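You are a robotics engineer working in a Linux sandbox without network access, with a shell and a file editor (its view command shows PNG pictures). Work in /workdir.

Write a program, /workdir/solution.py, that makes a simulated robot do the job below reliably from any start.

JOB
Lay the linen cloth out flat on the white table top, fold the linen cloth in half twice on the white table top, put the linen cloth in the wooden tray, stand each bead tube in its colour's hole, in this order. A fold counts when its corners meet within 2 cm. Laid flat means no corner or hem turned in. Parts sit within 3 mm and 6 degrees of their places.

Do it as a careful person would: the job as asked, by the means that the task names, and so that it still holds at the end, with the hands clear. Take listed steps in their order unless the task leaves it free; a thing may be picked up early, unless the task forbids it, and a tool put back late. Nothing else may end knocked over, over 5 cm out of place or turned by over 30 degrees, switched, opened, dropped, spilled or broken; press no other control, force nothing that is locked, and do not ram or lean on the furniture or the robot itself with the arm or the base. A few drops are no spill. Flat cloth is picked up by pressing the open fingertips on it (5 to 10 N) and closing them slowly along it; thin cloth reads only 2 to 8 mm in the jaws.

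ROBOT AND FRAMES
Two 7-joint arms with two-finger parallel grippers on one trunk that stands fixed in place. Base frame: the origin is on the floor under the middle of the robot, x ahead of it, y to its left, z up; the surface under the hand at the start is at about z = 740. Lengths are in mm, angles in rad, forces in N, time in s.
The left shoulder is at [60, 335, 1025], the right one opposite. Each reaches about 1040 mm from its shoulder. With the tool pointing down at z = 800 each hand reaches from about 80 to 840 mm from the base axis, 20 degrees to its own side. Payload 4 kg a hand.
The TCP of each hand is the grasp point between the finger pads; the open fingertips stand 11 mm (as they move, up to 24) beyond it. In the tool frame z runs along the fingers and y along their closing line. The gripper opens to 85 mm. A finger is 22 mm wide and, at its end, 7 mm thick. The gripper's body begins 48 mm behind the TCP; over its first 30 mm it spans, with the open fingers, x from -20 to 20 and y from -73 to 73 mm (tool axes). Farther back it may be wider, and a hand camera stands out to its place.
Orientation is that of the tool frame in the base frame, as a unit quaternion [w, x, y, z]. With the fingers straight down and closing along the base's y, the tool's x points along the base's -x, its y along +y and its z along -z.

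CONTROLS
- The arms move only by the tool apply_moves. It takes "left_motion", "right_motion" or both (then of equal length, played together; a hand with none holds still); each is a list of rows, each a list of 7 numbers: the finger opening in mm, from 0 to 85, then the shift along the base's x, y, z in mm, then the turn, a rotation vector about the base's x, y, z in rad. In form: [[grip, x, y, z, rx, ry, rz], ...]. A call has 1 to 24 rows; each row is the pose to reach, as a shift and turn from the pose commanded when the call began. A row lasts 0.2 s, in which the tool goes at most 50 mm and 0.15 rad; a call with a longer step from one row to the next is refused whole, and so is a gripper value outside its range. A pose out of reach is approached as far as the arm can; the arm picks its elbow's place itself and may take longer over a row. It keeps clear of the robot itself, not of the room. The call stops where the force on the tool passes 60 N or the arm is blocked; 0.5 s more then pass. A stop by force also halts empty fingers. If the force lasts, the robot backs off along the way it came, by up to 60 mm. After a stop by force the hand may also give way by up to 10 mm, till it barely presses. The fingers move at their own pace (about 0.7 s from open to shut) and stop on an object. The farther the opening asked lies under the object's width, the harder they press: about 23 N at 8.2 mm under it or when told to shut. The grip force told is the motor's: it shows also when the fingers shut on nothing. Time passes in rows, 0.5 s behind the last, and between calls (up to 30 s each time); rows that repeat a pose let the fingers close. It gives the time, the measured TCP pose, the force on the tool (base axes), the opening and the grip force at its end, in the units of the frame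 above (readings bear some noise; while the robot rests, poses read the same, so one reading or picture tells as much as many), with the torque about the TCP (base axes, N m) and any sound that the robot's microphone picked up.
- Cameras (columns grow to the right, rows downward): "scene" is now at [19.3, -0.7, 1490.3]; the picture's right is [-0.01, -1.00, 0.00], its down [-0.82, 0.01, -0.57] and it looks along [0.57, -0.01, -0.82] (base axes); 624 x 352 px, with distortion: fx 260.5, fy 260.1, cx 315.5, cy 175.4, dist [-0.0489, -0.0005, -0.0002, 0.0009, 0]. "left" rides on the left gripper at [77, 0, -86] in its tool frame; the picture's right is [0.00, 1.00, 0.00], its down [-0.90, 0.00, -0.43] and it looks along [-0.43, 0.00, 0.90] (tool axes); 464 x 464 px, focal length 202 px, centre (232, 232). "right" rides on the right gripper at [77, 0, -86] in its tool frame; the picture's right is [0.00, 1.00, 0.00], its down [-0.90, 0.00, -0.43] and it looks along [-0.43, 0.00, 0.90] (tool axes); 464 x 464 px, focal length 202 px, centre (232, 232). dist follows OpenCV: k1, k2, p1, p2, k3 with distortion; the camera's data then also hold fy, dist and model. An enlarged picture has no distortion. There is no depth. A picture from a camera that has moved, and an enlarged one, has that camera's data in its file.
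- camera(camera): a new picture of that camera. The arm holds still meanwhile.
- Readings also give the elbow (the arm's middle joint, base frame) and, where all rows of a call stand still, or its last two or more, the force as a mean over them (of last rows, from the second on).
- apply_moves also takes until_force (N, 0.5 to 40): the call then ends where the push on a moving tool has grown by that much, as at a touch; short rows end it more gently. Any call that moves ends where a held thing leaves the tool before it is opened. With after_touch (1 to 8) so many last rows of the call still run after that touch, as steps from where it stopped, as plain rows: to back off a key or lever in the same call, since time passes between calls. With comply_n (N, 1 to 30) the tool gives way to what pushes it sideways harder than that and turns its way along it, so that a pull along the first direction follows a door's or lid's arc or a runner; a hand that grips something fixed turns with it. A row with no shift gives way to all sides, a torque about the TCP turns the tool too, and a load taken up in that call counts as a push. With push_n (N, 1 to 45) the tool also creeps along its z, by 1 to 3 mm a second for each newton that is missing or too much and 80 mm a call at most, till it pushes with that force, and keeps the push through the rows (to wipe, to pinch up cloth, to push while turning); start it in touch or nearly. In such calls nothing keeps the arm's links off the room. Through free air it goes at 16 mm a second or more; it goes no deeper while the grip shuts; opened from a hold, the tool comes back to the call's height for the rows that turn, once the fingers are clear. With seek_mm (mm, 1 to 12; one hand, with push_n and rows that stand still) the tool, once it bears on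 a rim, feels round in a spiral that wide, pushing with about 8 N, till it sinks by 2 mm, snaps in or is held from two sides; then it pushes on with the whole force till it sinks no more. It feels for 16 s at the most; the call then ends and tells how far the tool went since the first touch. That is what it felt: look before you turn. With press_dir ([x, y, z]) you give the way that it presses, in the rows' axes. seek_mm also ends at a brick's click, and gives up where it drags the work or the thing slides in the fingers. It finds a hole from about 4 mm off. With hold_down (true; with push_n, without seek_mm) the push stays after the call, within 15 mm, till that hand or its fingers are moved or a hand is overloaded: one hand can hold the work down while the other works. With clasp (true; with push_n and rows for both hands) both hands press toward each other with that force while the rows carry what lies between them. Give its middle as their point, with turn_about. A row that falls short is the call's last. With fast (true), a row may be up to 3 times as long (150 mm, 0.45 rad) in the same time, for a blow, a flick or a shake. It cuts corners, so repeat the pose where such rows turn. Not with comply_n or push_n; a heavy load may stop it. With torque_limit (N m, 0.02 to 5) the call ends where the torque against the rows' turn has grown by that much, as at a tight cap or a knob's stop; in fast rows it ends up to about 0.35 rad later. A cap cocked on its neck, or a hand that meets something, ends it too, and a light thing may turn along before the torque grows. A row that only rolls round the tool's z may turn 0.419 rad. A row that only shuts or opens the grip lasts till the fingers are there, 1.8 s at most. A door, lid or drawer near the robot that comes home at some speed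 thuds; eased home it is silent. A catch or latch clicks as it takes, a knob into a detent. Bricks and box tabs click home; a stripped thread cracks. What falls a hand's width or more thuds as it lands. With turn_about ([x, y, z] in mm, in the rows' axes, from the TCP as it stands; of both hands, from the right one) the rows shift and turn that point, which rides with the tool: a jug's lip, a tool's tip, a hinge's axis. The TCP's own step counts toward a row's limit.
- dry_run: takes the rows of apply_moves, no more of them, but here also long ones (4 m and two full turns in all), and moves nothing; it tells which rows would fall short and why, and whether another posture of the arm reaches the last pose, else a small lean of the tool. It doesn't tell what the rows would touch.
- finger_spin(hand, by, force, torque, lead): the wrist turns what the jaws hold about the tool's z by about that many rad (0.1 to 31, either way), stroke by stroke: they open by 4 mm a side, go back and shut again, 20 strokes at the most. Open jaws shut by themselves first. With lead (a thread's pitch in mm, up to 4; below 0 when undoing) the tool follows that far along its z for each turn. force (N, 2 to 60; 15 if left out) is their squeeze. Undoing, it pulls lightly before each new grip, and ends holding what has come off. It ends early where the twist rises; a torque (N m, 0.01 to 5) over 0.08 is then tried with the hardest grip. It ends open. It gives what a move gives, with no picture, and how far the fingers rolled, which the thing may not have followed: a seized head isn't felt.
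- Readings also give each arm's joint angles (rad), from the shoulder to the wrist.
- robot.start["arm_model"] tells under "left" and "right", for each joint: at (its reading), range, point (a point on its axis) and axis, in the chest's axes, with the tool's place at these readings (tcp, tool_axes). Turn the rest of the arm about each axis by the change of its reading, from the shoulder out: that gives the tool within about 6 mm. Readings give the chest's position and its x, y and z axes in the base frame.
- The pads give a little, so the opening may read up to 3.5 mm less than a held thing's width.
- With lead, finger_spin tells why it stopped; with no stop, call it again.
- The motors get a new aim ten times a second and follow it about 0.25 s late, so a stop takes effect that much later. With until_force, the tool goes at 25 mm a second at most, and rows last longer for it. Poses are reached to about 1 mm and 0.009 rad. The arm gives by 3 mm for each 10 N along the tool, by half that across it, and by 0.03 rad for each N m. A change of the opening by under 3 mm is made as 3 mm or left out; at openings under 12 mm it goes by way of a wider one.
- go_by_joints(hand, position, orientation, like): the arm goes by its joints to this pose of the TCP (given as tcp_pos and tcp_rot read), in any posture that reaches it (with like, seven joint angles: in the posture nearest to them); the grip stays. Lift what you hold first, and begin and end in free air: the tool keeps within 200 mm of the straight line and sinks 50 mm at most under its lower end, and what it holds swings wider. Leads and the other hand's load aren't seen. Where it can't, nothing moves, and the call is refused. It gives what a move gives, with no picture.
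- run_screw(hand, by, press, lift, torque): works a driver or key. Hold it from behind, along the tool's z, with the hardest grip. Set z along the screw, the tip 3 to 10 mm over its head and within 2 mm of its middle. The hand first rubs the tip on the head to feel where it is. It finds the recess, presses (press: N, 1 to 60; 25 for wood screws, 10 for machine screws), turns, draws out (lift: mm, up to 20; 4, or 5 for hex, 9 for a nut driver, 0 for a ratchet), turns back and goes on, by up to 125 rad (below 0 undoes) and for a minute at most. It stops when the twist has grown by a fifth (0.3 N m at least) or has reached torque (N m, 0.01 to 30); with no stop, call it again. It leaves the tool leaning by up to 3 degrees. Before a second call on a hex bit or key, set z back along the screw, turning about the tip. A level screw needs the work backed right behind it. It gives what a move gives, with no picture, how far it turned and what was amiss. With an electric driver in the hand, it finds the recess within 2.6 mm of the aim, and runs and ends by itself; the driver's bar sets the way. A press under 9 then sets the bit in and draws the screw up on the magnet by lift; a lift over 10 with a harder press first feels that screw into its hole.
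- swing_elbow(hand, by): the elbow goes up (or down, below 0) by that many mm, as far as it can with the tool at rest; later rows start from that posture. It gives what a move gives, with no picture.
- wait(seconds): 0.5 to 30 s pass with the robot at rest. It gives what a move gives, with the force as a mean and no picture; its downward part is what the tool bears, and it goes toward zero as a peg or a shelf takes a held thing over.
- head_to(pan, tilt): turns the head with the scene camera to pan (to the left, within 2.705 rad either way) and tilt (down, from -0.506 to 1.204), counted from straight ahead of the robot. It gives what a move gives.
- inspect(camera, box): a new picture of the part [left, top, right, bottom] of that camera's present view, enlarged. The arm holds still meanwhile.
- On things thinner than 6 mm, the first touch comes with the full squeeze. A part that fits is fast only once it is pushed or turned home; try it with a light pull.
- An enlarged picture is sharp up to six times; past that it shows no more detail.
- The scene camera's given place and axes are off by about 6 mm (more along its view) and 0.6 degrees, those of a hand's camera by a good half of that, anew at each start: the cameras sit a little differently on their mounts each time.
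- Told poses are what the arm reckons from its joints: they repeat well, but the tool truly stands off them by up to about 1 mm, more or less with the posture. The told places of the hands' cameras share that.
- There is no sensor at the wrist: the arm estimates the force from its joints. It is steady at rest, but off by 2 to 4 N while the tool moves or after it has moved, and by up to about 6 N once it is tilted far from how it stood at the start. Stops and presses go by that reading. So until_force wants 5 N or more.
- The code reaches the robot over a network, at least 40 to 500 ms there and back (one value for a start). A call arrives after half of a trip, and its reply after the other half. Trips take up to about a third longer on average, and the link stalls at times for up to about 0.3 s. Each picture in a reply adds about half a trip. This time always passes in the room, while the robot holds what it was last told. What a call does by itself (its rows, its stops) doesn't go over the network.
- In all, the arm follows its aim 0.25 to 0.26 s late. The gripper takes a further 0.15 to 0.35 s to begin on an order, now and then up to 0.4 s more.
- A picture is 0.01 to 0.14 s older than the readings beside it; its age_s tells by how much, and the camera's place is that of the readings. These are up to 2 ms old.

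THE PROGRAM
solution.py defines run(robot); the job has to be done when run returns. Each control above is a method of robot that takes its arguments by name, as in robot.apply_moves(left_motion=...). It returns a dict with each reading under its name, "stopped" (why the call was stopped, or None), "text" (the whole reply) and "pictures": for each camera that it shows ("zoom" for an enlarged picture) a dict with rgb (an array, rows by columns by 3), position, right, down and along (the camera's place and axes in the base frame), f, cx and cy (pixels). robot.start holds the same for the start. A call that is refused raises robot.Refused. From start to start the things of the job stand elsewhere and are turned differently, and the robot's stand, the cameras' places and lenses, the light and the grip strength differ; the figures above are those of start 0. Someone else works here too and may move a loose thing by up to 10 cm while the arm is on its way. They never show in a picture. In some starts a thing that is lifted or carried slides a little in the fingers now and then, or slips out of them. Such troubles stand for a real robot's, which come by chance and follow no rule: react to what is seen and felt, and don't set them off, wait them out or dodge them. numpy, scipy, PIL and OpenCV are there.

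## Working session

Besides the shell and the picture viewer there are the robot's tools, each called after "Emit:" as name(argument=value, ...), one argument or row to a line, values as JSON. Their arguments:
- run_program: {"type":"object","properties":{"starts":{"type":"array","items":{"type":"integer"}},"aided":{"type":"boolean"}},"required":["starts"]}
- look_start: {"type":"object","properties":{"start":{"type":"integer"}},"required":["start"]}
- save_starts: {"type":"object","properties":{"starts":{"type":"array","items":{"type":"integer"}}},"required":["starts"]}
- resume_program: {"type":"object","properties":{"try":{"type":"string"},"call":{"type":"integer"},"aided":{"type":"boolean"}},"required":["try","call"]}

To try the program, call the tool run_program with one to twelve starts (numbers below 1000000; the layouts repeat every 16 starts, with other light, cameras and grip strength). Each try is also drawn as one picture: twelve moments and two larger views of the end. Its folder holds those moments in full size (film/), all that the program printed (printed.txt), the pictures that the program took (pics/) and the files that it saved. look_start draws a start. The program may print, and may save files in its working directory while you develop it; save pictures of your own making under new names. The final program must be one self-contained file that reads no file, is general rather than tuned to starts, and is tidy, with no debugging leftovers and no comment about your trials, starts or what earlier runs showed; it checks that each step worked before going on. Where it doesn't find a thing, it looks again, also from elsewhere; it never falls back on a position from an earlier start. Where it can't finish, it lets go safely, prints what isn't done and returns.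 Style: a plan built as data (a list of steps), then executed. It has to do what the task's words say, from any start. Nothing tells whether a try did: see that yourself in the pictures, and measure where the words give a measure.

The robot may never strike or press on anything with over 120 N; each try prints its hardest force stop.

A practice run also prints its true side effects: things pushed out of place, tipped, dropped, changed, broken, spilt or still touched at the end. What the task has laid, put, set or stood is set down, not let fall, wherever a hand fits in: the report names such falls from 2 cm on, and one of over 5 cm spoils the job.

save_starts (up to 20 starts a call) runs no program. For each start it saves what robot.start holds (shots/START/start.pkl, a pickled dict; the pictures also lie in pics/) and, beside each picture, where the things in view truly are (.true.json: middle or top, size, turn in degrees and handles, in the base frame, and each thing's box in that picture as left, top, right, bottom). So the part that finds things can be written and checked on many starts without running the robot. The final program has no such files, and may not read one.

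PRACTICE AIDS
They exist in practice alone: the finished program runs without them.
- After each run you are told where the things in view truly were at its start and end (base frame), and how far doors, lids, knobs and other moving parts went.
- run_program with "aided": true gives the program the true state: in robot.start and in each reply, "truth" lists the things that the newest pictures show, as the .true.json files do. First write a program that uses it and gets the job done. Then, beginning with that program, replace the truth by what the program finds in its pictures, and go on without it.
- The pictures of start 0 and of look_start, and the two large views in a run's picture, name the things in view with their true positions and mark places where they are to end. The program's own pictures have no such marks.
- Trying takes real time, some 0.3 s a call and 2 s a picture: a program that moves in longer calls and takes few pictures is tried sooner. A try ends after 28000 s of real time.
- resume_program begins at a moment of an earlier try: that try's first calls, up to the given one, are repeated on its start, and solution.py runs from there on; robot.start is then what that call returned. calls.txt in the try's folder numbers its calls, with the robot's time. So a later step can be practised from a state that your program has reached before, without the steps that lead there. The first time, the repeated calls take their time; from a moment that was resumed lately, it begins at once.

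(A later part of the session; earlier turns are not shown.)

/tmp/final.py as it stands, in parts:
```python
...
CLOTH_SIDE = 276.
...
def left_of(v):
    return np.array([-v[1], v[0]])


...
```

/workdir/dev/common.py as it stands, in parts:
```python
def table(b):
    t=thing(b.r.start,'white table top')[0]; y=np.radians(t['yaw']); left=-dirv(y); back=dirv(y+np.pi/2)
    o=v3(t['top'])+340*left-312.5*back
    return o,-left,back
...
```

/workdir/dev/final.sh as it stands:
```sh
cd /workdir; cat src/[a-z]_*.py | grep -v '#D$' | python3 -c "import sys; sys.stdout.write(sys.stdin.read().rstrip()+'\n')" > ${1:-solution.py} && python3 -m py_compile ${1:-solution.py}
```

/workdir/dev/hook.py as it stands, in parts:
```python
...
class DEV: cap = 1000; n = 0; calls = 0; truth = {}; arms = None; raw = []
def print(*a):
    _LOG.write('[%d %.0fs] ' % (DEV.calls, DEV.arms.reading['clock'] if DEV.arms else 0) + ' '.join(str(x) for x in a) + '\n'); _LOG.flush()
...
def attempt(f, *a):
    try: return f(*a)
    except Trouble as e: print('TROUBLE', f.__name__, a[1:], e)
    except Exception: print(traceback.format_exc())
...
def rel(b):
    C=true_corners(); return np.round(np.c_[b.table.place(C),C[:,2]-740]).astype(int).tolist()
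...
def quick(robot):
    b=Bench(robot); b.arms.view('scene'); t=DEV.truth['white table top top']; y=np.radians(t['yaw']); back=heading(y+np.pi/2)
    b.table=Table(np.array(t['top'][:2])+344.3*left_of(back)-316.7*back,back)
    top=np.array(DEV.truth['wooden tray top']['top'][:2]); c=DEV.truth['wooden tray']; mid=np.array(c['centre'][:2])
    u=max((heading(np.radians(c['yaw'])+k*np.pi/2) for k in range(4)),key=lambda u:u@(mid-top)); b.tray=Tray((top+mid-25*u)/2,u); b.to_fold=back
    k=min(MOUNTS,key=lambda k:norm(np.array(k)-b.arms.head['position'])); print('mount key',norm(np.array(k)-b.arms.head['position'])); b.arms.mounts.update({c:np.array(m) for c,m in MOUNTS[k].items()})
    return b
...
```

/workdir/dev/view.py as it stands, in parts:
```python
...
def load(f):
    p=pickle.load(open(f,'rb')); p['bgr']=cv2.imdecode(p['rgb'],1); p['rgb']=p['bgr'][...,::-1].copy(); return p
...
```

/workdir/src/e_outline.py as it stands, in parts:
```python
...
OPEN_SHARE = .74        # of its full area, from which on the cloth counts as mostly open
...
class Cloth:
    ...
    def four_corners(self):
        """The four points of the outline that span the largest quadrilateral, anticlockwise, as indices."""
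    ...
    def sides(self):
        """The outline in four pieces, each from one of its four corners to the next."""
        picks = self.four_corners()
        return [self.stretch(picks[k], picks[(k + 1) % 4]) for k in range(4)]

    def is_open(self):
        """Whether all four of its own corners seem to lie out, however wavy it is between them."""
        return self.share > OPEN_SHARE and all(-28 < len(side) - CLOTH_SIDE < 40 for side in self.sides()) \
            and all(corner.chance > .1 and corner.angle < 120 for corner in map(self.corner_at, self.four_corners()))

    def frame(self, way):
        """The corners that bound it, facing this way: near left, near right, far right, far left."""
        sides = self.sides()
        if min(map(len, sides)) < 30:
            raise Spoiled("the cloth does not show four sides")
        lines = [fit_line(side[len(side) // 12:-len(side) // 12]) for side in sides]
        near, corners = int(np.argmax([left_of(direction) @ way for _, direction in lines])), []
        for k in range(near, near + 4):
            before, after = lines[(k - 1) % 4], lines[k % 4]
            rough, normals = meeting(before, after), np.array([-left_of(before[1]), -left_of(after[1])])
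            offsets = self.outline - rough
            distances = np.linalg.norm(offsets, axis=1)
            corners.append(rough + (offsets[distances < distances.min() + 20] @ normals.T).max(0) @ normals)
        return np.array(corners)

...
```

```bash
cd /workdir; python3 - <<'E'
import pickle,numpy as np
D=pickle.load(open('/tmp/seq.pkl','rb')); R=[]
for run,s,seq in D:
    for e in seq:
        if e['kind']=='S' and e['share']>.74 and not e['flat']:
            R.append((max(e['d'])<11,e['share'],min(e['sides']),max(e['sides']),min(e['ch']),max(e['an']),e['open'],run,s,e['n']))
print(len(R),sum(r[0] for r in R))
for r in R:
    if r[0] and not r[6]: print(r[7:],np.round(r[1:6],2))
A=np.array([r[:7] for r in R],float); g=A[:,0]>0
def t(n,m): print(n,'good %d/%d'%((m&g).sum(),g.sum()),'bad %d/%d'%((m&~g).sum(),(~g).sum()))
t('open',A[:,6]>0); t('sides',(A[:,2]>248)&(A[:,3]<316)); t('share.9',A[:,1]>.9); t('open|.9',(A[:,6]>0)|(A[:,1]>.9)); t('open|.92',(A[:,6]>0)|(A[:,1]>.92)); t('sides228+ch',(A[:,2]>228)&(A[:,4]>.1)&(A[:,5]<120)); t('ch.3',(A[:,4]>.3)); t('open|ch.3|.92',(A[:,6]>0)|(A[:,4]>.3)|(A[:,1]>.92))
E
```

```text
267 135
('042', 0, 86) [  0.82 233.   267.     0.84  98.75]
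('042', 0, 131) [  0.84 229.   270.     0.84 103.78]
('042', 2, 82) [  0.88 251.   268.     0.58 123.68]
('042', 2, 126) [  0.8  237.   265.     0.51 103.64]
('042', 2, 161) [7.9000e-01 2.4100e+02 2.6800e+02 6.0000e-02 1.0931e+02]
('042', 3, 60) [  0.76 234.   277.     0.57  94.39]
('042', 3, 111) [8.400e-01 2.400e+02 2.720e+02 2.700e-01 8.278e+01]
('042', 4, 112) [8.400e-01 2.290e+02 2.670e+02 6.000e-02 1.133e+02]
('042', 4, 163) [8.4000e-01 2.3700e+02 2.7100e+02 8.0000e-02 1.1677e+02]
('042', 4, 177) [8.0000e-01 2.5100e+02 2.6900e+02 9.0000e-02 1.3054e+02]
('042', 6, 64) [  0.83 232.   277.     0.69  98.76]
('042', 6, 82) [  0.83 245.   274.     0.65  91.21]
('042', 6, 116) [  0.84 245.   270.     0.91  91.66]
('042', 6, 168) [  0.82 235.   271.     0.46  99.37]
('042', 7, 62) [  0.86 244.   271.     0.78  93.63]
('042', 7, 131) [  0.9  247.   278.     0.96  90.49]
('042', 7, 148) [  0.85 237.   277.     0.86  90.74]
('042', 8, 81) [8.1000e-01 2.0400e+02 2.7200e+02 1.5000e-01 1.1096e+02]
('042', 9, 85) [  0.79 234.   264.     0.88  89.32]
('042', 9, 102) [  0.8  239.   276.     0.72  92.02]
('042', 9, 136) [  0.82 238.   272.     0.78  92.43]
('043', 10, 80) [9.3000e-01 2.5500e+02 2.7600e+02 2.6000e-01 1.2205e+02]
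('043', 4, 93) [  0.88 244.   276.     0.69  94.2 ]
('043', 5, 63) [  0.91 245.   274.     0.9  102.46]
('044', 16, 75) [  0.89 234.   274.     0.72 110.78]
('044', 16, 85) [  0.92 243.   276.     0.83  92.26]
('044', 16, 92) [  0.91 244.   274.     0.85  93.96]
('044', 16, 109) [  0.91 246.   273.     0.51  93.91]
('044', 16, 129) [  0.93 246.   276.     0.87  91.61]
('044', 16, 238) [  0.77 222.   272.     0.93  87.1 ]
('044', 17, 125) [  0.86 245.   272.     0.78 102.29]
('044', 17, 141) [  0.88 248.   275.     0.82 104.13]
('044', 17, 189) [  0.78 220.   273.     0.89 101.75]
('044', 30, 75) [  0.77 208.   271.     0.65  99.1 ]
('062', 35, 280) [  0.79 224.   272.     0.79 103.12]
('062', 36, 197) [  0.82 251.   269.     0.29 122.56]
('062', 37, 122) [8.5000e-01 2.5700e+02 2.7000e+02 4.0000e-02 1.6321e+02]
('062', 37, 175) [8.000e-01 2.400e+02 2.640e+02 2.300e-01 1.251e+02]
('062', 38, 82) [8.500e-01 2.420e+02 2.670e+02 1.800e-01 9.661e+01]
('062', 44, 131) [9.2000e-01 2.6300e+02 2.7000e+02 2.4000e-01 1.3818e+02]
('068', 48, 158) [9.4000e-01 2.4700e+02 2.7400e+02 6.0000e-02 1.4354e+02]
('068', 48, 175) [8.7000e-01 2.5400e+02 2.6800e+02 8.0000e-02 1.3589e+02]
('068', 48, 192) [9.1000e-01 2.5000e+02 2.7000e+02 9.0000e-02 1.3328e+02]
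('068', 48, 212) [8.400e-01 2.490e+02 2.680e+02 9.000e-02 1.314e+02]
('068', 48, 346) [8.1000e-01 2.4900e+02 2.7500e+02 1.0000e-01 1.3315e+02]
('068', 48, 363) [7.6000e-01 2.4300e+02 2.6800e+02 1.0000e-01 1.3095e+02]
('068', 50, 113) [  0.84 241.   278.     0.89  92.72]
('068', 50, 130) [8.500e-01 2.410e+02 2.760e+02 2.000e-01 9.491e+01]
('068', 50, 207) [  0.76 226.   276.     0.9   87.47]
('068', 60, 235) [9.00e-01 2.68e+02 2.74e+02 9.00e-02 9.11e+01]
('068', 60, 374) [8.4000e-01 2.5300e+02 2.6600e+02 1.0000e-01 1.2461e+02]
('068', 60, 389) [7.9000e-01 2.5600e+02 2.7100e+02 9.0000e-02 1.2297e+02]
open good 83/135 bad 10/132
sides good 96/135 bad 24/132
share.9 good 62/135 bad 25/132
open|.9 good 92/135 bad 31/132
open|.92 good 86/135 bad 21/132
sides228+ch good 110/135 bad 49/132
ch.3 good 97/135 bad 63/132
open|ch.3|.92 good 115/135 bad 70/132
```

```bash
cd /workdir; python3 - <<'E'
import pickle,numpy as np
D=pickle.load(open('/tmp/seq.pkl','rb')); R=[]
for run,s,seq in D:
    for e in seq:
        if e['kind']=='S' and e['share']>.74 and not e['flat']:
            R.append((max(e['d'])<11,e['share'],min(e['sides']),max(e['sides']),min(e['ch']),max(e['an']),e['open'],run,s,e['n']))
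A=np.array([r[:7] for r in R],float); g=A[:,0]>0
def t(n,m): print(n,'good %d/%d'%((m&g).sum(),g.sum()),'bad %d/%d'%((m&~g).sum(),(~g).sum()))
for sd in (220,228,236):
  for c in (.5,.6,.7,.8): t((sd,c),(A[:,6]>0)|((A[:,2]>sd)&(A[:,4]>c)))
# what smoothing did to states with all corners out, by share
for lo,hi in ((.74,.85),(.85,.9),(.9,1)):
    out=[]
    for run,s,seq in D:
        for i,e in enumerate(seq[:-1]):
            if e['kind']=='S' and lo<e['share']<=hi and max(e['d'])<11 and seq[i+1]['kind']=='A' and seq[i+1]['x'].startswith('stroke') and run>='044':
                n=next((x for x in seq[i+1:] if x['kind']=='S'),None)
                if n: out.append((round(e['share'],2),round(n['share'],2)))
    print(lo,out)
E
```

```text
(220, 0.5) good 110/135 bad 28/132
(220, 0.6) good 106/135 bad 23/132
(220, 0.7) good 103/135 bad 22/132
(220, 0.8) good 97/135 bad 16/132
(228, 0.5) good 107/135 bad 28/132
(228, 0.6) good 103/135 bad 23/132
(228, 0.7) good 100/135 bad 22/132
(228, 0.8) good 95/135 bad 16/132
(236, 0.5) good 101/135 bad 20/132
(236, 0.6) good 98/135 bad 16/132
(236, 0.7) good 96/135 bad 16/132
(236, 0.8) good 92/135 bad 12/132
0.74 [(np.float64(0.82), np.float64(0.89))]
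0.85 [(np.float64(0.89), np.float64(0.92)), (np.float64(0.86), np.float64(0.88)), (np.float64(0.88), np.float64(0.88)), (np.float64(0.87), np.float64(0.94)), (np.float64(0.86), np.float64(0.95)), (np.float64(0.86), np.float64(0.93)), (np.float64(0.89), np.float64(0.96)), (np.float64(0.87), np.float64(0.95)), (np.float64(0.88), np.float64(0.94)), (np.float64(0.89), np.float64(0.96)), (np.float64(0.87), np.float64(0.93)), (np.float64(0.89), np.float64(0.94)), (np.float64(0.85), np.float64(0.88)), (np.float64(0.88), np.float64(0.9)), (np.float64(0.9), np.float64(0.9)), (np.float64(0.87), np.float64(0.93))]
0.9 [(np.float64(0.92), np.float64(0.91)), (np.float64(0.91), np.float64(0.93)), (np.float64(0.93), np.float64(0.93)), (np.float64(0.9), np.float64(0.95)), (np.float64(0.96), np.float64(0.96)), (np.float64(0.93), np.float64(0.94)), (np.float64(0.94), np.float64(0.95)), (np.float64(0.95), np.float64(0.95)), (np.float64(0.95), np.float64(0.95)), (np.float64(0.93), np.float64(0.96)), (np.float64(0.96), np.float64(0.97)), (np.float64(0.94), np.float64(0.96)), (np.float64(0.96), np.float64(0.97)), (np.float64(0.97), np.float64(0.97)), (np.float64(0.94), np.float64(0.95)), (np.float64(0.95), np.float64(0.96)), (np.float64(0.91), np.float64(0.97)), (np.float64(0.93), np.float64(0.95)), (np.float64(0.96), np.float64(0.97)), (np.float64(0.91), np.float64(0.93)), (np.float64(0.93), np.float64(0.97)), (np.float64(0.93), np.float64(0.96)), (np.float64(0.96), np.float64(0.96)), (np.float64(0.96), np.float64(0.96)), (np.float64(0.92), np.float64(0.96)), (np.float64(0.91), np.float64(0.94)), (np.float64(0.94), np.float64(0.96)), (np.float64(0.94), np.float64(0.97)), (np.float64(0.94), np.float64(0.95)), (np.float64(0.91), np.float64(0.99)), (np.float64(0.93), np.float64(0.93)), (np.float64(0.93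), np.float64(0.97)), (np.float64(0.91), np.float64(0.97)), (np.float64(0.97), np.float64(0.96)), (np.float64(0.94), np.float64(0.99)), (np.float64(0.93), np.float64(0.97)), (np.float64(0.9), np.float64(0.93)), (np.float64(0.93), np.float64(0.97)), (np.float64(0.94), np.float64(0.94)), (np.float64(0.92), np.float64(0.96)), (np.float64(0.93), np.float64(0.95))]
```

```bash
cd /workdir; python3 - <<'E'
s=open('src/e_outline.py').read()
old=s[s.index("        return self.share > OPEN_SHARE and all(-28"):s.index("    def frame(")]
s=s.replace(old,'''        over = [len(side) - CLOTH_SIDE for side in self.sides()]
        sure = min(corner.chance * (corner.angle < 120) for corner in map(self.corner_at, self.four_corners()))
        return self.share > OPEN_SHARE and max(over) < 40 and (min(over) > -28 and sure > .1 or min(over) > -54 and sure > .5)

''')
open('src/e_outline.py','w').write(s)
E
cat > /tmp/exp.py <<'E'
def exp(robot):
    global bring_end_out
    DEV.cap=5000
    b=quick(robot); b.to_fold=left_of(b.table.back)
    real=bring_end_out
    bring_end_out=lambda *a:np.array([[97.0, -33.0], [236.0, -29.0], [235.0, 249.0], [98.0, 251.0]])
    print(rel(b))
    attempt(fold_in_half_again,b)
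    bring_end_out=real
    attempt(put_in_tray,b)
    attempt(stand_tube,b,'orange')
    b.placed.discard('orange')
    attempt(stand_tube,b,'orange'); print(b.placed)
E
sh dev/mk.sh; sh dev/final.sh /tmp/final.py; python3 -m pyflakes /tmp/final.py 2>&1 | head; grep -n "notes\.\|Notes(" src/i_flat.py
```

```text
python3.13: No module named pyflakes
89:    repeats, misses = notes.repeats(pair), notes.misses(pair)
124:        gain = (corner.chance + .1) * .45 ** notes.misses([corner]) * (.7 if notes.repeats([corner]) else 1)
203:            return Notes()
214:        return replace(notes, missed=notes.missed + missed)
215:    return Notes(tuple(arms.pose(hold.pose.hand).tip[:2] for hold in holds), 1 + notes.repeats([hold.corner for hold in holds]))
251:    notes, best, idle, smoothed = Notes(), 0., 0, 0.
```

Emit:
resume_program(
  try="068_start58",
  call=127,
  aided=true,
)

```text
start 58: the program ran to its end; ended at 499 s after 68 calls; force stops 0; side effects: none; picture: runs/072_start58/film.png
truly, at the start (base frame, mm): linen cloth middle [604.0, 204.0, 757.0], its own corners [[540.0, 278.0, 748.0], [564.0, 204.0, 742.0], [576.0, 160.0, 750.0], [706.0, 233.0, 741.0]], 29% lying open; white table top top [672.0, 23.0, 740.0], turned -90.0 degrees; wooden tray top [716.0, -61.0, 745.0], turned 75.0 degrees; wooden tray middle [692.0, -55.0, 754.0], turned 75.0 degrees; bead tube middle [459.0, -109.0, 768.0], turned -103.0 degrees; bead tube middle [460.0, -243.0, 768.0], turned 63.0 degrees; bead tube middle [595.0, -246.0, 768.0], turned -107.0 degrees; bead tube middle [418.0, -44.0, 768.0], turned 67.0 degrees; cone holder middle [513.0, 468.0, 774.0], turned -90.0 degrees; tension disc middle [577.0, 468.0, 762.0], turned -90.0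 degrees; tension weight middle [629.0, 468.0, 759.0], turned -90.0 degrees; violet cord cone middle [693.0, 468.0, 813.0], turned -90.0 degrees; spooler parts board middle [605.0, 508.0, 757.0], turned -90.0 degrees; tension disc middle [511.0, 548.0, 762.0], turned -90.0 degrees; guide arm middle [604.0, 548.0, 765.0], turned -90.0 degrees; guide mast middle [695.0, 548.0, 835.0], turned -90.0 degrees
truly, at the end (base frame, mm): linen cloth middle [702.0, -49.0, 751.0], its own corners [[625.0, -89.0, 747.0], [625.0, -100.0, 746.0], [630.0, -102.0, 746.0], [635.0, -99.0, 746.0]], 25% lying open; white table top top [672.0, 23.0, 740.0], turned -90.0 degrees; wooden tray top [716.0, -61.0, 745.0], turned 75.0 degrees; wooden tray middle [692.0, -55.0, 754.0], turned 75.0 degrees; bead tube middle [585.0, -98.0, 774.0], turned -110.0 degrees; bead tube middle [460.0, -243.0, 768.0], turned 63.0 degrees; bead tube middle [595.0, -246.0, 768.0], turned -107.0 degrees; bead tube middle [418.0, -44.0, 768.0], turned 67.0 degrees; cone holder middle [513.0, 468.0, 774.0], turned -90.0 degrees; tension disc middle [511.0, 548.0, 762.0], turned -90.0 degrees; tension disc middle [577.0, 468.0, 762.0], turned -90.0 degrees; guide arm middle [604.0, 548.0, 765.0], turned -90.0 degrees; guide mast middle [695.0, 548.0, 835.0], turned -90.0 degrees; violet cord cone middle [693.0, 468.0, 813.0], turned -90.0 degrees; tension weight middle [629.0, 468.0, 759.0], turned -90.0 degrees; spooler parts board middle [605.0, 508.0, 757.0], turned -90.0 degrees
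```

```bash
cd /workdir; cat $(ls -d runs/072*)/log.txt
```

```text
[1 328s] mount key 0.0
[1 328s] [[231, -8, -26], [232, -20, -18], [234, 247, 1], [233, 246, 1]]
[8 353s]    [2.0, 2.0] [[226, -22, 10], [229, -26, 15], [237, 229, 1], [236, 228, 1]]
[11 360s]   far corner [233. 234.] (array([237.5, 222.2]), 93) [[219, 195, 84], [224, 191, 88], [237, 224, 2], [237, 223, 1]]
[13 363s]    [2.0, 2.0] [[224, 217, 29], [228, 212, 33], [239, 224, 2], [238, 224, 1]]
[20 381s] STATE area 0.25 open 0.26  [[236, 222, 14], [242, 218, 2], [239, 225, 1], [238, 224, 1]]
[20 381s]   frame [143.3 138.5 141.4 136.3] fill 0.97 split 0 {'10': 14, '20': 14, '21': 8, '30': 13, '31': 7, '32': 1}
[20 381s]   frame [143.3 138.5 141.4 136.3] fill 0.97 split 0 {'10': 14, '20': 14, '21': 8, '30': 13, '31': 7, '32': 1}
[20 381s]   end [[231.0, 89.0], [245.0, 225.0], [103.0, 240.0], [90.0, 102.0]] [[236, 222, 14], [242, 218, 2], [239, 225, 1], [238, 224, 1]]
[20 381s]   slide -1.47 [167.4 163.9] [165.   39.2]
[28 408s] STATE area 0.24 open 0.26  [[229, -25, -1], [231, -22, -14], [234, -19, -14], [233, -18, -14]]
[28 408s]   frame [137.2 139.9 138.2 134.6] fill 0.97 split 0 {'10': 13, '20': 15, '21': 4, '30': 15, '31': 4, '32': 1}
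[28 408s]   end [[100.0, -34.0], [234.0, -30.0], [232.0, 113.0], [92.0, 107.0]] [[229, -25, -1], [231, -22, -14], [234, -19, -14], [233, -18, -14]]
[34 428s]    [3.2, 2.9] [[222, -28, 18], [223, -31, 18], [223, -28, 18], [218, -23, 12]]
[37 435s]   aloft {'10': 4, '20': 1, '21': 4, '30': 9, '31': 12, '32': 9} [0.4 0.5]
[39 440s]    [3.2, 2.9] [[464, 284, 39], [464, 280, 39], [466, 284, 39], [462, 289, 33]]
[45 455s] STATE area 0.25 open 0.25  [[456, 270, 7], [467, 270, 6], [469, 275, 6], [466, 280, 6]]
[45 455s]   in tray 0.8709579923154394 0.9996304923147455 [-13.3  11.9] {'10': 11, '20': 14, '21': 5, '30': 14, '31': 10, '32': 6} 766.0
[49 466s] cap orange (array([ 0.5, -1.1]), 12.07)
[54 474s] ring [ 1.5 -0.3]
[56 478s] down [ 0.3 -0.   0.7]
[59 481s] cap orange (array([0.7, 0.5]), 12.14)
[63 490s] cap orange None
[65 493s] cap orange (array([ 19. , -29.6]), 11.9)
[68 499s] TROUBLE stand_tube ('orange',) the fingers did not get the orange tube
[68 499s] set()
```

```bash
cd /workdir; cp -r src /tmp/src_v10; wc -l src/*; cat src/k_tubes.py; cat src/l_plan.py
```

```text
   69 src/a_head.py
  140 src/b_geom.py
   94 src/c_picture.py
  122 src/d_things.py
  146 src/e_outline.py
  261 src/f_arms.py
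  162 src/g_bench.py
  168 src/h_handle.py
  270 src/i_flat.py
  310 src/j_folds.py
  190 src/k_tubes.py
   65 src/l_plan.py
 1997 total
# ---------------------------------------------------------------- the bead tubes

TUBE_HAND = "right"
HOLD_HEIGHT = 44.       # above the tube's foot
CARRY_CLEARANCE = 7.
TUBE_GRIP = 10.


def tube_pose(bench, p, foot_z, lean, opening):
    """A pose that holds a tube standing here, with that lean and with room for the fingers."""
    out = outward(TUBE_HAND, p)
    for twist in sorted(np.arange(-1.4, 1.5, .2), key=abs):
        pose = holding(p, foot_z, out + twist, lean)
        if pose.at(z=850).reach < FULL_REACH + 15 and bench.has_room(pose, opening, 2.):
            return pose
    return None


def holding(p, foot_z, yaw, lean):
    pose = Pose(TUBE_HAND, at_height(p, foot_z + HOLD_HEIGHT), yaw, lean * heading(yaw))
    return replace(pose, tip=pose.tip + 9 * pose.axes[:, 2])


def see_cap(bench, colour, p, z=CAP_Z, half=45.):
    """Middle of the cap near p, if an upright tube's cap is there at this height."""
    view = bench.arms.close_view(TUBE_HAND, around(p, z, half + 10))
    guess = spot_cap(view, colour, p, half, z=z)
    cap = None if guess is None else measure_cap(view, colour, guess, z)
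    print("cap", colour, cap and (cap[0] - p, round(cap[1], 2)))  #D
    return cap[0] if cap and abs(cap[1] - CAP_RADIUS) < 1. else None


def route(bench, start, goal):
    """A way for a tube's foot that keeps low over the open table, as points with their heights."""
    cell = 10.
    grid = np.stack(np.meshgrid(*(np.arange(-20, size + 21, cell) for size in TABLE_SIZE), indexing="ij"), -1)
    places = bench.table.point(grid[..., :1], grid[..., 1:])
    over_well = bench.tray.inside(places) > -18
    floor = np.maximum(bench.top_at(places, 27.), np.where(over_well, RACK_Z, TABLE_Z))
    toll = 1 + (floor - TABLE_Z) / 7 + 6 * over_well + 12 * ~bench.table.holds(places, 22) \
        + 30 * (np.linalg.norm(places - SHOULDER[TUBE_HAND][:2], axis=-1) > max(norm(p - SHOULDER[TUBE_HAND][:2]) for p in (start, goal)) + 25)
    first, last = (np.unravel_index(np.linalg.norm(places - p, axis=-1).argmin(), floor.shape) for p in (start, goal))
    came_from, queue = {}, [(0., last, last)]
    while first not in came_from:
        cost, here, before = heapq.heappop(queue)
        if here not in came_from:
            came_from[here] = before
            for dx, dy in np.ndindex(3, 3):
                there = (here[0] + dx - 1, here[1] + dy - 1)
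                if 0 <= there[0] < floor.shape[0] and 0 <= there[1] < floor.shape[1]:
                    heapq.heappush(queue, (cost + toll[there] * np.hypot(dx - 1, dy - 1), there, here))
    cells = [first]
    while cells[-1] != last:
        cells.append(came_from[cells[-1]])
    points = gaussian_filter1d(np.array([start, *(places[c] for c in cells), goal]), 1, axis=0, mode="nearest")
    points[0], points[-1] = start, goal
    heights = maximum_filter1d([floor[c] for c in (first, *cells, last)], 3) + CARRY_CLEARANCE
    return np.column_stack([points, heights])[sorted({*range(0, len(points), 2), len(points) - 1})]


def pick_tube(bench, colour):
    """Take the standing tube in the fingers; gives where it stands."""
    arms = bench.arms
    tube = bench.tubes.pop(colour, None)
    if tube is None:
        tube = bench.search(partial(bench.tube_in, colour=colour))
    if tube is None:
        raise Trouble(f"the {colour} tube was not found")
    needs = [level_pose(TUBE_HAND, p, CAP_Z, outward(TUBE_HAND, p)) for p in (tube, bench.tray.hole(colour))]
    if None in needs:
        raise Trouble(f"the {colour} tube is out of reach")
    lean = max(norm(pose.lean) for pose in needs)
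    arms.travel(holding(tube, TABLE_Z + 60, outward(TUBE_HAND, tube), lean), opening=60)
    tube = see_cap(bench, colour, tube)
    if tube is None:
        raise Trouble(f"the {colour} tube does not stand where it was seen")
    pose = tube_pose(bench, tube, TABLE_Z, lean, 44) or tube_pose(bench, tube, TABLE_Z, lean + .3, 36)
    if pose is None:
        raise Trouble(f"there is no room for the fingers round the {colour} tube")
    arms.move(*[pose.at(z=CAP_Z + 14)] * 2, opening=44)
    if arms.move(pose, until_force=7):
        raise Trouble(f"the fingers met something beside the {colour} tube")
    arms.grip([TUBE_HAND], TUBE_GRIP)
    if not 16 < arms.gap(TUBE_HAND) < 28:
        raise Trouble(f"the fingers did not get the {colour} tube")
    return tube


def carry_tube(bench, start, goal):
    """Take the held tube, low over the table, to just above the goal."""
    now = bench.arms.pose(TUBE_HAND)
    lean = norm(now.lean)
    end = tube_pose(bench, goal, HOLE_FLOOR_Z, lean, 34) or holding(goal, HOLE_FLOOR_Z, outward(TUBE_HAND, goal), lean)
    way = route(bench, start, goal)
    twists = np.linspace(now.twist, end.twist, len(way))
    bench.arms.move(*(holding(p, p[2], outward(TUBE_HAND, p) + twist, lean) for p, twist in zip(way, twists)), step=32)


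def set_tube_down(bench):
    """Lower the held tube till it stands, and let go of it."""
    arms = bench.arms
    now = arms.pose(TUBE_HAND)
    arms.move(now.at(z=TABLE_Z + HOLD_HEIGHT - 14), step=5, until_force=6)
    arms.grip([TUBE_HAND], 40)
    arms.rise([TUBE_HAND], 60)


def free_spot(bench, near):
    """The nearest place on the table, off the lane, with room all round for the fingers."""
    places = bench.table.point(*np.mgrid[400:TABLE_SIZE[0] - 50:10, 50:TABLE_SIZE[1] - 50:10].reshape(2, -1, 1))
    free = (bench.top_at(places, 55.) == 0) & (bench.tray.distance(places) > 105)
    reach = np.linalg.norm(places - SHOULDER[TUBE_HAND][:2], axis=1)
    return places[np.argmin(np.linalg.norm(places - near, axis=1) + 3 * np.maximum(reach - 690, 0) + 1000 * ~free)]


def put_tube_aside(bench):
    """Stand the held tube on the nearest free place; gives that place."""
    here = bench.arms.pose(TUBE_HAND).tip[:2]
    spot = free_spot(bench, here)
    carry_tube(bench, here, spot)
    set_tube_down(bench)
    return spot


def stand_aside(bench, colours):
    for colour in colours:
        bench.arms.park("left")
        pick_tube(bench, colour)
        bench.tubes[colour] = put_tube_aside(bench)


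def clear_lane(bench):
    """Stand the tubes that are in the cloth's way aside. True if there were any."""
    limit = bench.lane() + CLOTH_SIDE / 2 + 50, 470
    in_way = [colour for colour, tube in bench.tubes.items() if np.all(bench.table.place(tube) < limit)]
    stand_aside(bench, in_way)
    return bool(in_way)


def bring_over_hole(bench, colour, start):
    """Carry the held tube to its hole, wherever the tray has got to; gives the hole's middle."""
    arms = bench.arms
    for _ in range(4):
        hole = bench.tray.hole(colour)
        carry_tube(bench, start, hole)
        ring = measure_ring(arms.close_view(TUBE_HAND, around(hole, RACK_Z, 50)), colour, hole)
        print("ring", None if ring is None else ring - hole)  #D
        if ring is not None:
            return ring
        tray = bench.tray_in(arms.view(TUBE_HAND)) or bench.tray_in(arms.close_view("scene", around(hole, RACK_Z, 230)))
        if tray and norm(tray.hole(colour) - hole) < 3:
            return tray.hole(colour)
        bench.tray, start = tray or bench.tray, hole
    raise Trouble(f"the {colour} hole was not seen")


def sits_in_hole(bench, colour, hole):
    cap = see_cap(bench, colour, hole, HOLE_FLOOR_Z + TUBE_HEIGHT)
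    if cap is not None and norm(cap - hole) < 3.5:
        bench.placed.add(colour)
    return colour in bench.placed


def stand_tube(bench, colour):
    arms = bench.arms
    bench.look_over()
    if bench.setbacks[colour, "let go"]:
        hole = bench.tray.hole(colour)
        arms.travel(viewpoint(TUBE_HAND, at_height(hole, CAP_Z), 70), opening=60)
        if sits_in_hole(bench, colour, hole):
            return
    hole = bring_over_hole(bench, colour, pick_tube(bench, colour))
    now = arms.pose(TUBE_HAND)
    seated = holding(hole, HOLE_FLOOR_Z, now.yaw, norm(now.lean))
    bench.setbacks[colour, "let go"] += 1
    arms.move(*[hover(seated, RACK_Z - HOLE_FLOOR_Z + 6)] * 2)
    arms.move(hover(seated, -3), step=5, until_force=6)
    print("down", arms.pose(TUBE_HAND).tip - seated.tip)  #D
    if arms.pose(TUBE_HAND).tip[2] > seated.tip[2] + 12:
        arms.rows({TUBE_HAND: [[TUBE_GRIP, 0, 0, 0, 0, 0, 0]] * 3}, push_n=9, seek_mm=6, press_dir=DOWN, until_force=40)
        print("seek", arms.pose(TUBE_HAND).tip - seated.tip)  #D
    if arms.pose(TUBE_HAND).tip[2] > seated.tip[2] + 17:
        arms.rise([TUBE_HAND], 12)
        raise Trouble(f"the {colour} tube did not go into its hole")
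    arms.grip([TUBE_HAND], 36)
    arms.rise([TUBE_HAND], 50)
    if not sits_in_hole(bench, colour, hole):
        raise Trouble(f"the {colour} tube does not sit in its hole")


# ---------------------------------------------------------------- the plan

def take_hands_clear(bench):
    for hand in sorted(HANDS, key=lambda hand: -bench.arms.pose(hand).tip[2]):
        try:
            bench.arms.park(hand)
        except Trouble:
            bench.arms.reset(hand)


def recover(bench):
    """Set down what the hands hold and take them clear of the work."""
    arms = bench.arms
    bench.cloth = None
    holds_tube = arms.opening[TUBE_HAND] == TUBE_GRIP and arms.gap(TUBE_HAND) > 16
    for actions in ((put_tube_aside, set_tube_down) if holds_tube else (set_cloth_down,) * 2, (take_hands_clear,) * 2):
        for action in actions:
            try:
                action(bench)
                break
            except Trouble as trouble:
                print(f"While letting go: {trouble}.")


@dataclass
class Step:
    name: str
    action: Callable
    tries: int = 4


LAY_FLAT = Step("lay the cloth flat", lay_flat, 8)
PLAN = [
    Step("find the white table top", find_the_table, 2),
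    Step("calibrate the right hand's camera", partial(calibrate_hand_camera, hand="right")),
    Step("calibrate the head's camera", calibrate_head_camera),
    Step("calibrate the left hand's camera", partial(calibrate_hand_camera, hand="left")),
    Step("measure the table", measure_table),
    LAY_FLAT,
    Step("fold the cloth in half", fold_in_half, 8),
    Step("fold the cloth in half again", fold_in_half_again, 8),
    Step("put the cloth in the tray", put_in_tray),
    *(Step(f"stand the {colour} tube in its hole", partial(stand_tube, colour=colour), 5) for colour in HUES),
    Step("take the hands clear", take_hands_clear),
]


def run(robot):
    bench, index = Bench(robot), 0
    while index < len(PLAN):
        step = PLAN[index]
        try:
            print("STEP", step.name)  #D
            step.action(bench)
            index += 1
        except Trouble as trouble:
            print(f"Could not {step.name}: {trouble}.")
            recover(bench)
            bench.setbacks[step.name] += 1
            if bench.setbacks[step.name] >= step.tries:
                print("Not done: " + "; ".join(later.name for later in PLAN[index:-1]) + ".")
                return
            if isinstance(trouble, Spoiled):
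                index = PLAN.index(LAY_FLAT)
    print("All steps are done.")
```

```bash
cd /workdir; cat dev/mk.sh dev/final.sh; cat /tmp/exp.py; cat src/a_head.py src/g_bench.py
```

```text
cd /workdir; cat src/[a-z]_*.py dev/hook.py /tmp/mounts.py /tmp/exp.py > solution.py && python3 -m py_compile solution.py
cd /workdir; cat src/[a-z]_*.py | grep -v '#D$' | python3 -c "import sys; sys.stdout.write(sys.stdin.read().rstrip()+'\n')" > ${1:-solution.py} && python3 -m py_compile ${1:-solution.py}
def exp(robot):
    global bring_end_out
    DEV.cap=5000
    b=quick(robot); b.to_fold=left_of(b.table.back)
    real=bring_end_out
    bring_end_out=lambda *a:np.array([[97.0, -33.0], [236.0, -29.0], [235.0, 249.0], [98.0, 251.0]])
    print(rel(b))
    attempt(fold_in_half_again,b)
    bring_end_out=real
    attempt(put_in_tray,b)
    attempt(stand_tube,b,'orange')
    b.placed.discard('orange')
    attempt(stand_tube,b,'orange'); print(b.placed)
"""Lay a cloth flat, fold it twice, put it in the tray, and stand the bead tubes in their holes.

Lengths are in mm and angles in rad, in the robot's base frame. The file goes from geometry over
pictures and arm moves to the skills of the job; PLAN, at the end, lists the steps that run() executes.
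"""
import heapq
from collections import Counter
from contextlib import suppress
from dataclasses import dataclass, replace
from functools import partial
from itertools import islice, permutations
from typing import Callable

import cv2
import numpy as np
from scipy.ndimage import gaussian_filter1d, maximum_filter1d
from scipy.optimize import least_squares
from scipy.spatial.transform import Rotation
from scipy.special import expit

# The robot.
HANDS = ("left", "right")
SIDE = {"left": 1, "right": -1}
SHOULDER = {"left": np.array([60., 335., 1025.]), "right": np.array([60., -335., 1025.])}
TIP_BEYOND_TCP = 24.
WRIST_BEHIND_TIP = 333.5
LEAST_REACH, EASY_REACH, FULL_REACH = 260., 680., 710.       # from shoulder to wrist
CAMERA_ON_TOOL = np.array([77., 0., -86.])
CAMERA_AXES = np.array([[0., 1., 0.], [-.9027, 0., -.4302], [-.4302, 0., .9027]]).T
HAND_CAMERA = {"f": 202., "cx": 232., "cy": 232.}
HAND_MOUNT_DOUBT = np.array([2.5, 2.5, 5., .005, .005, .005])      # how far a camera's told place and axes may be off
HEAD_MOUNT_DOUBT = np.array([5., 5., 9., .009, .009, .009])
ELBOW_UP = [-.3, .35, 0., 1.55, 0., 1.25, .3]                   # joint angles of a parked arm
POSTURE_LEEWAY = [1., .8, 1., 1., 1.2, 1., 2.]

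# The things of the job.
TABLE_Z = 740.
TABLE_SIZE = (680., 625.)
CLOTH_SIDE = 276.
TRAY_SIZE = (234., 184.)
TRAY_INNER = 174.
TRAY_FLOOR_Z, RACK_Z = 745., 768.
HOLE_PITCH, HOLES_FROM_TRAY = 46., 117.
RING_RADII = (14.3, 20.3)
CAP_RADIUS, TUBE_HEIGHT = 12., 56.
CAP_Z = TABLE_Z + TUBE_HEIGHT
HOLE_FLOOR_Z = 746.
HUES = {"orange": 23., "green": 127., "blue": 227., "pink": 328.}
WOOD_HUE = 32.
NEIGHBOUR_GAP = 55.                       # things on the table to the left stand this far off
NEIGHBOUR_TOP = (90, 110, 290), (TABLE_Z, 805, 930)     # and, at these depths, this high


class Trouble(Exception):
    """A step did not come out as it should."""


class Slip(Trouble):
    """What a hand held has left its fingers."""


class Shortfall(Trouble):
    """A hand did not get where it was sent."""


class Spoiled(Trouble):
    """The cloth no longer lies as the steps so far should have left it."""


# ---------------------------------------------------------------- keeping track of the bench

class Bench:
    """The arms, and where the things were last seen."""

    def __init__(self, robot):
        self.arms = Arms(robot)
        self.table = None
        self.tray = None
        self.tubes = {}
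        self.placed = set()
        self.cloth = None           # as last seen, if nothing has touched it since
        self.to_fold = None         # the way from the cloth's open side to its last fold
        self.setbacks = Counter()

    def top_at(self, points, margin):
        """The height of what stands at or near these points, the cloth aside."""
        across, depth = np.moveaxis(self.table.place(points), -1, 0)
        top = (across < margin - NEIGHBOUR_GAP) * np.interp(depth + margin, *NEIGHBOUR_TOP)
        top = np.maximum(top, RACK_Z * (self.tray.distance(points) < margin) * (self.tray.inside(points) < margin))
        for tube in self.tubes.values():
            height = CAP_Z + (HOLE_FLOOR_Z - TABLE_Z) * (self.tray.distance(tube) < 0)
            top = np.maximum(top, height * (np.linalg.norm(points[..., :2] - tube, axis=-1) < CAP_RADIUS + margin))
        return top

    def has_room(self, pose, opening, margin=6.):
        hull = pose.hull(opening)
        body = (pose.tip - hull) @ pose.axes[:, 2] > 60
        return bool(np.all(hull[:, 2] > np.maximum(self.top_at(hull, margin), body * (TABLE_Z + 6)) + 4)) and not self.near_wall(pose)

    def near_wall(self, pose):
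        """Whether the hand or its wrist gets near the wall behind the table."""
        middles, radii = pose.balls(60)
        return (self.table.place(middles)[:, 1] + radii).max() > TABLE_SIZE[1] - 10

    def off_wall(self, pose):
        """The same pose, leaning toward the wall with its fingers as far as its wrist needs."""
        while self.near_wall(pose) and pose.lean @ self.table.back < 1:
            pose = replace(pose, lean=pose.lean + .03 * self.table.back)
        return pose

    def free_width(self, depth=400.):
        """How wide the lane is: the strip along the table's left edge that the tray leaves free, to this depth."""
        across = np.arange(0., 360., 2.)
        taken = self.tray.distance(self.table.point(across[:, None, None], np.arange(0., depth, 4.)[:, None])) < 0
        return across[taken.any(1)].min(initial=360.)

    def lane(self):
        """From the table's left edge to the middle of the lane."""
        return float(np.clip(self.free_width() / 2, CLOTH_SIDE / 2 + 6, 170))

    def search(self, find):
        """Apply find to the head's view of the table and, till it finds something, to views from the hands."""
        self.arms.park()
        found = find(self.arms.close_view("scene", np.vstack([at_height(self.table.outline(), z) for z in (700, 830)])))
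        for hand, across, depth in (("right", 480, 160), ("right", 480, 420), ("left", 180, 160), ("left", 180, 420)):
            if found is not None:
                break
            self.arms.travel(viewpoint(hand, at_height(self.table.point(across, depth), TABLE_Z), 280), opening=85)
            found = find(self.arms.view(hand))
            self.arms.park(hand)
        return found

    def tray_in(self, view):
        return find_tray(view, self.table.middle, 440)

    def tube_in(self, view, colour):
        """Roughly where the tube of this colour stands on the table, its ring on the rack aside."""
        ring = view.relevel(self.tray.hole(colour), RACK_Z, CAP_Z)

        def allowed(places):
            return self.table.holds(places, -10) & (np.linalg.norm(places - ring, axis=-1) > 30) \
                & (self.tray.distance(places) > -15)
        return spot_cap(view, colour, self.table.middle, 440, allowed)

    def look_over(self):
        """Find the tray again, and such tubes as show; gives the view."""
        def find(view):
            tray = self.tray_in(view)
            if tray is None and (wood := find_wood(view, self.table)) is not None:
                tray = find_tray(self.arms.close_view(view.camera, around(wood, RACK_Z, 170)), wood, 170)
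            if tray is None:
                return None
            self.tray = tray
            seen = {colour: tray.hole(colour) if colour in self.placed else self.tube_in(view, colour) for colour in HUES}
            self.tubes = {colour: tube for colour, tube in seen.items() if tube is not None}
            return view
        view = self.search(find)
        if view is None:
            raise Trouble("the tray was not found")
        return view


def find_the_table(bench):
    arms = bench.arms
    for hand in HANDS:
        arms.reset(hand)
    for head in (None, (0., .85), (.35, .95), (-.35, .95)):
        if head:
            arms.call("head_to", pan=head[0], tilt=head[1])
        bench.table = find_table(arms.view("scene"))
        if bench.table:
            return
    raise Trouble("the white table top was not found")


def sight_rings(bench, camera):
    """The rays to the rings of the rack, in the camera's own axes, each with its view and its ring's rank."""
    view = bench.arms.close_view(camera, around(bench.tray.rack, RACK_Z, 125))
    rings = find_rings(view, bench.tray.rack, 135)
    if len(rings) < 2:
        raise Trouble("the rings did not show")
    return [(view, rank_of(colour), (at_height(p, RACK_Z) - view.position) @ view.axes) for colour, p in rings.items()]


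def ring_misses(sightings, mount, rack, row):
    """By how much the rays miss their rings, if the camera sits like this on its mount and the rack lies like this."""
    misses = []
    for view, rank, ray in sightings:
        eye, way = view.position + view.axes @ mount[:3], view.axes @ turn(mount[3:]) @ ray
        misses += list(eye[:2] + way[:2] * (RACK_Z - eye[2]) / way[2] - rack - rank * HOLE_PITCH * heading(row))
    return np.array(misses)


def calibrate_hand_camera(bench, hand):
    """Find how the hand's camera truly sits on its mount, from three views of the rack's rings."""
    arms, sightings = bench.arms, []
    arms.mounts[hand] = np.zeros(6)
    bench.look_over()
    for twist, distance in ((-1.3, 130), (0., 270), (1.3, 130)):
        arms.travel(viewpoint(hand, at_height(bench.tray.rack, RACK_Z), distance, twist), opening=85, height=0.)
        sightings += sight_rings(bench, hand)
    fit = least_squares(lambda x: np.append(ring_misses(sightings, x[:6], x[6:8], x[8]) / .3, x[:6] / HAND_MOUNT_DOUBT),
                        [0, 0, 0, 0, 0, 0, *bench.tray.rack, bearing(-left_of(bench.tray.to_rack))], loss="soft_l1")
    if np.percentile(np.abs(fit.fun[:-6]), 75) > 3:
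        raise Trouble("the views of the rings do not agree")
    arms.mounts[hand] = fit.x[:6]


def calibrate_head_camera(bench):
    """Find how the head's camera truly sits, from the rings as it and the right hand's camera see them."""
    arms = bench.arms
    arms.mounts["scene"] = np.zeros(6)
    arms.travel(viewpoint("right", at_height(bench.tray.rack, RACK_Z), 150), opening=85, height=0.)
    tray = bench.tray_in(arms.close_view("right", around(bench.tray.rack, RACK_Z, 125)))
    bench.look_over()
    if tray is None or norm(tray.rack - bench.tray.rack) > 45:
        raise Trouble("the cameras do not agree about the tray")
    sightings, row = sight_rings(bench, "scene"), bearing(-left_of(tray.to_rack))
    arms.mounts["scene"] = least_squares(lambda x: np.append(ring_misses(sightings, x, tray.rack, row), x / HEAD_MOUNT_DOUBT),
                                         np.zeros(6)).x
    bench.tray = tray


def measure_table(bench):
    """Find the table's near left corner more exactly, with the left hand's camera."""
    arms, table = bench.arms, bench.table
    arms.park("right")
    arms.travel(viewpoint("left", at_height(table.point(130, 130), TABLE_Z), 280), opening=85)
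    bench.table = refine_table(arms.view("left"), table)
```

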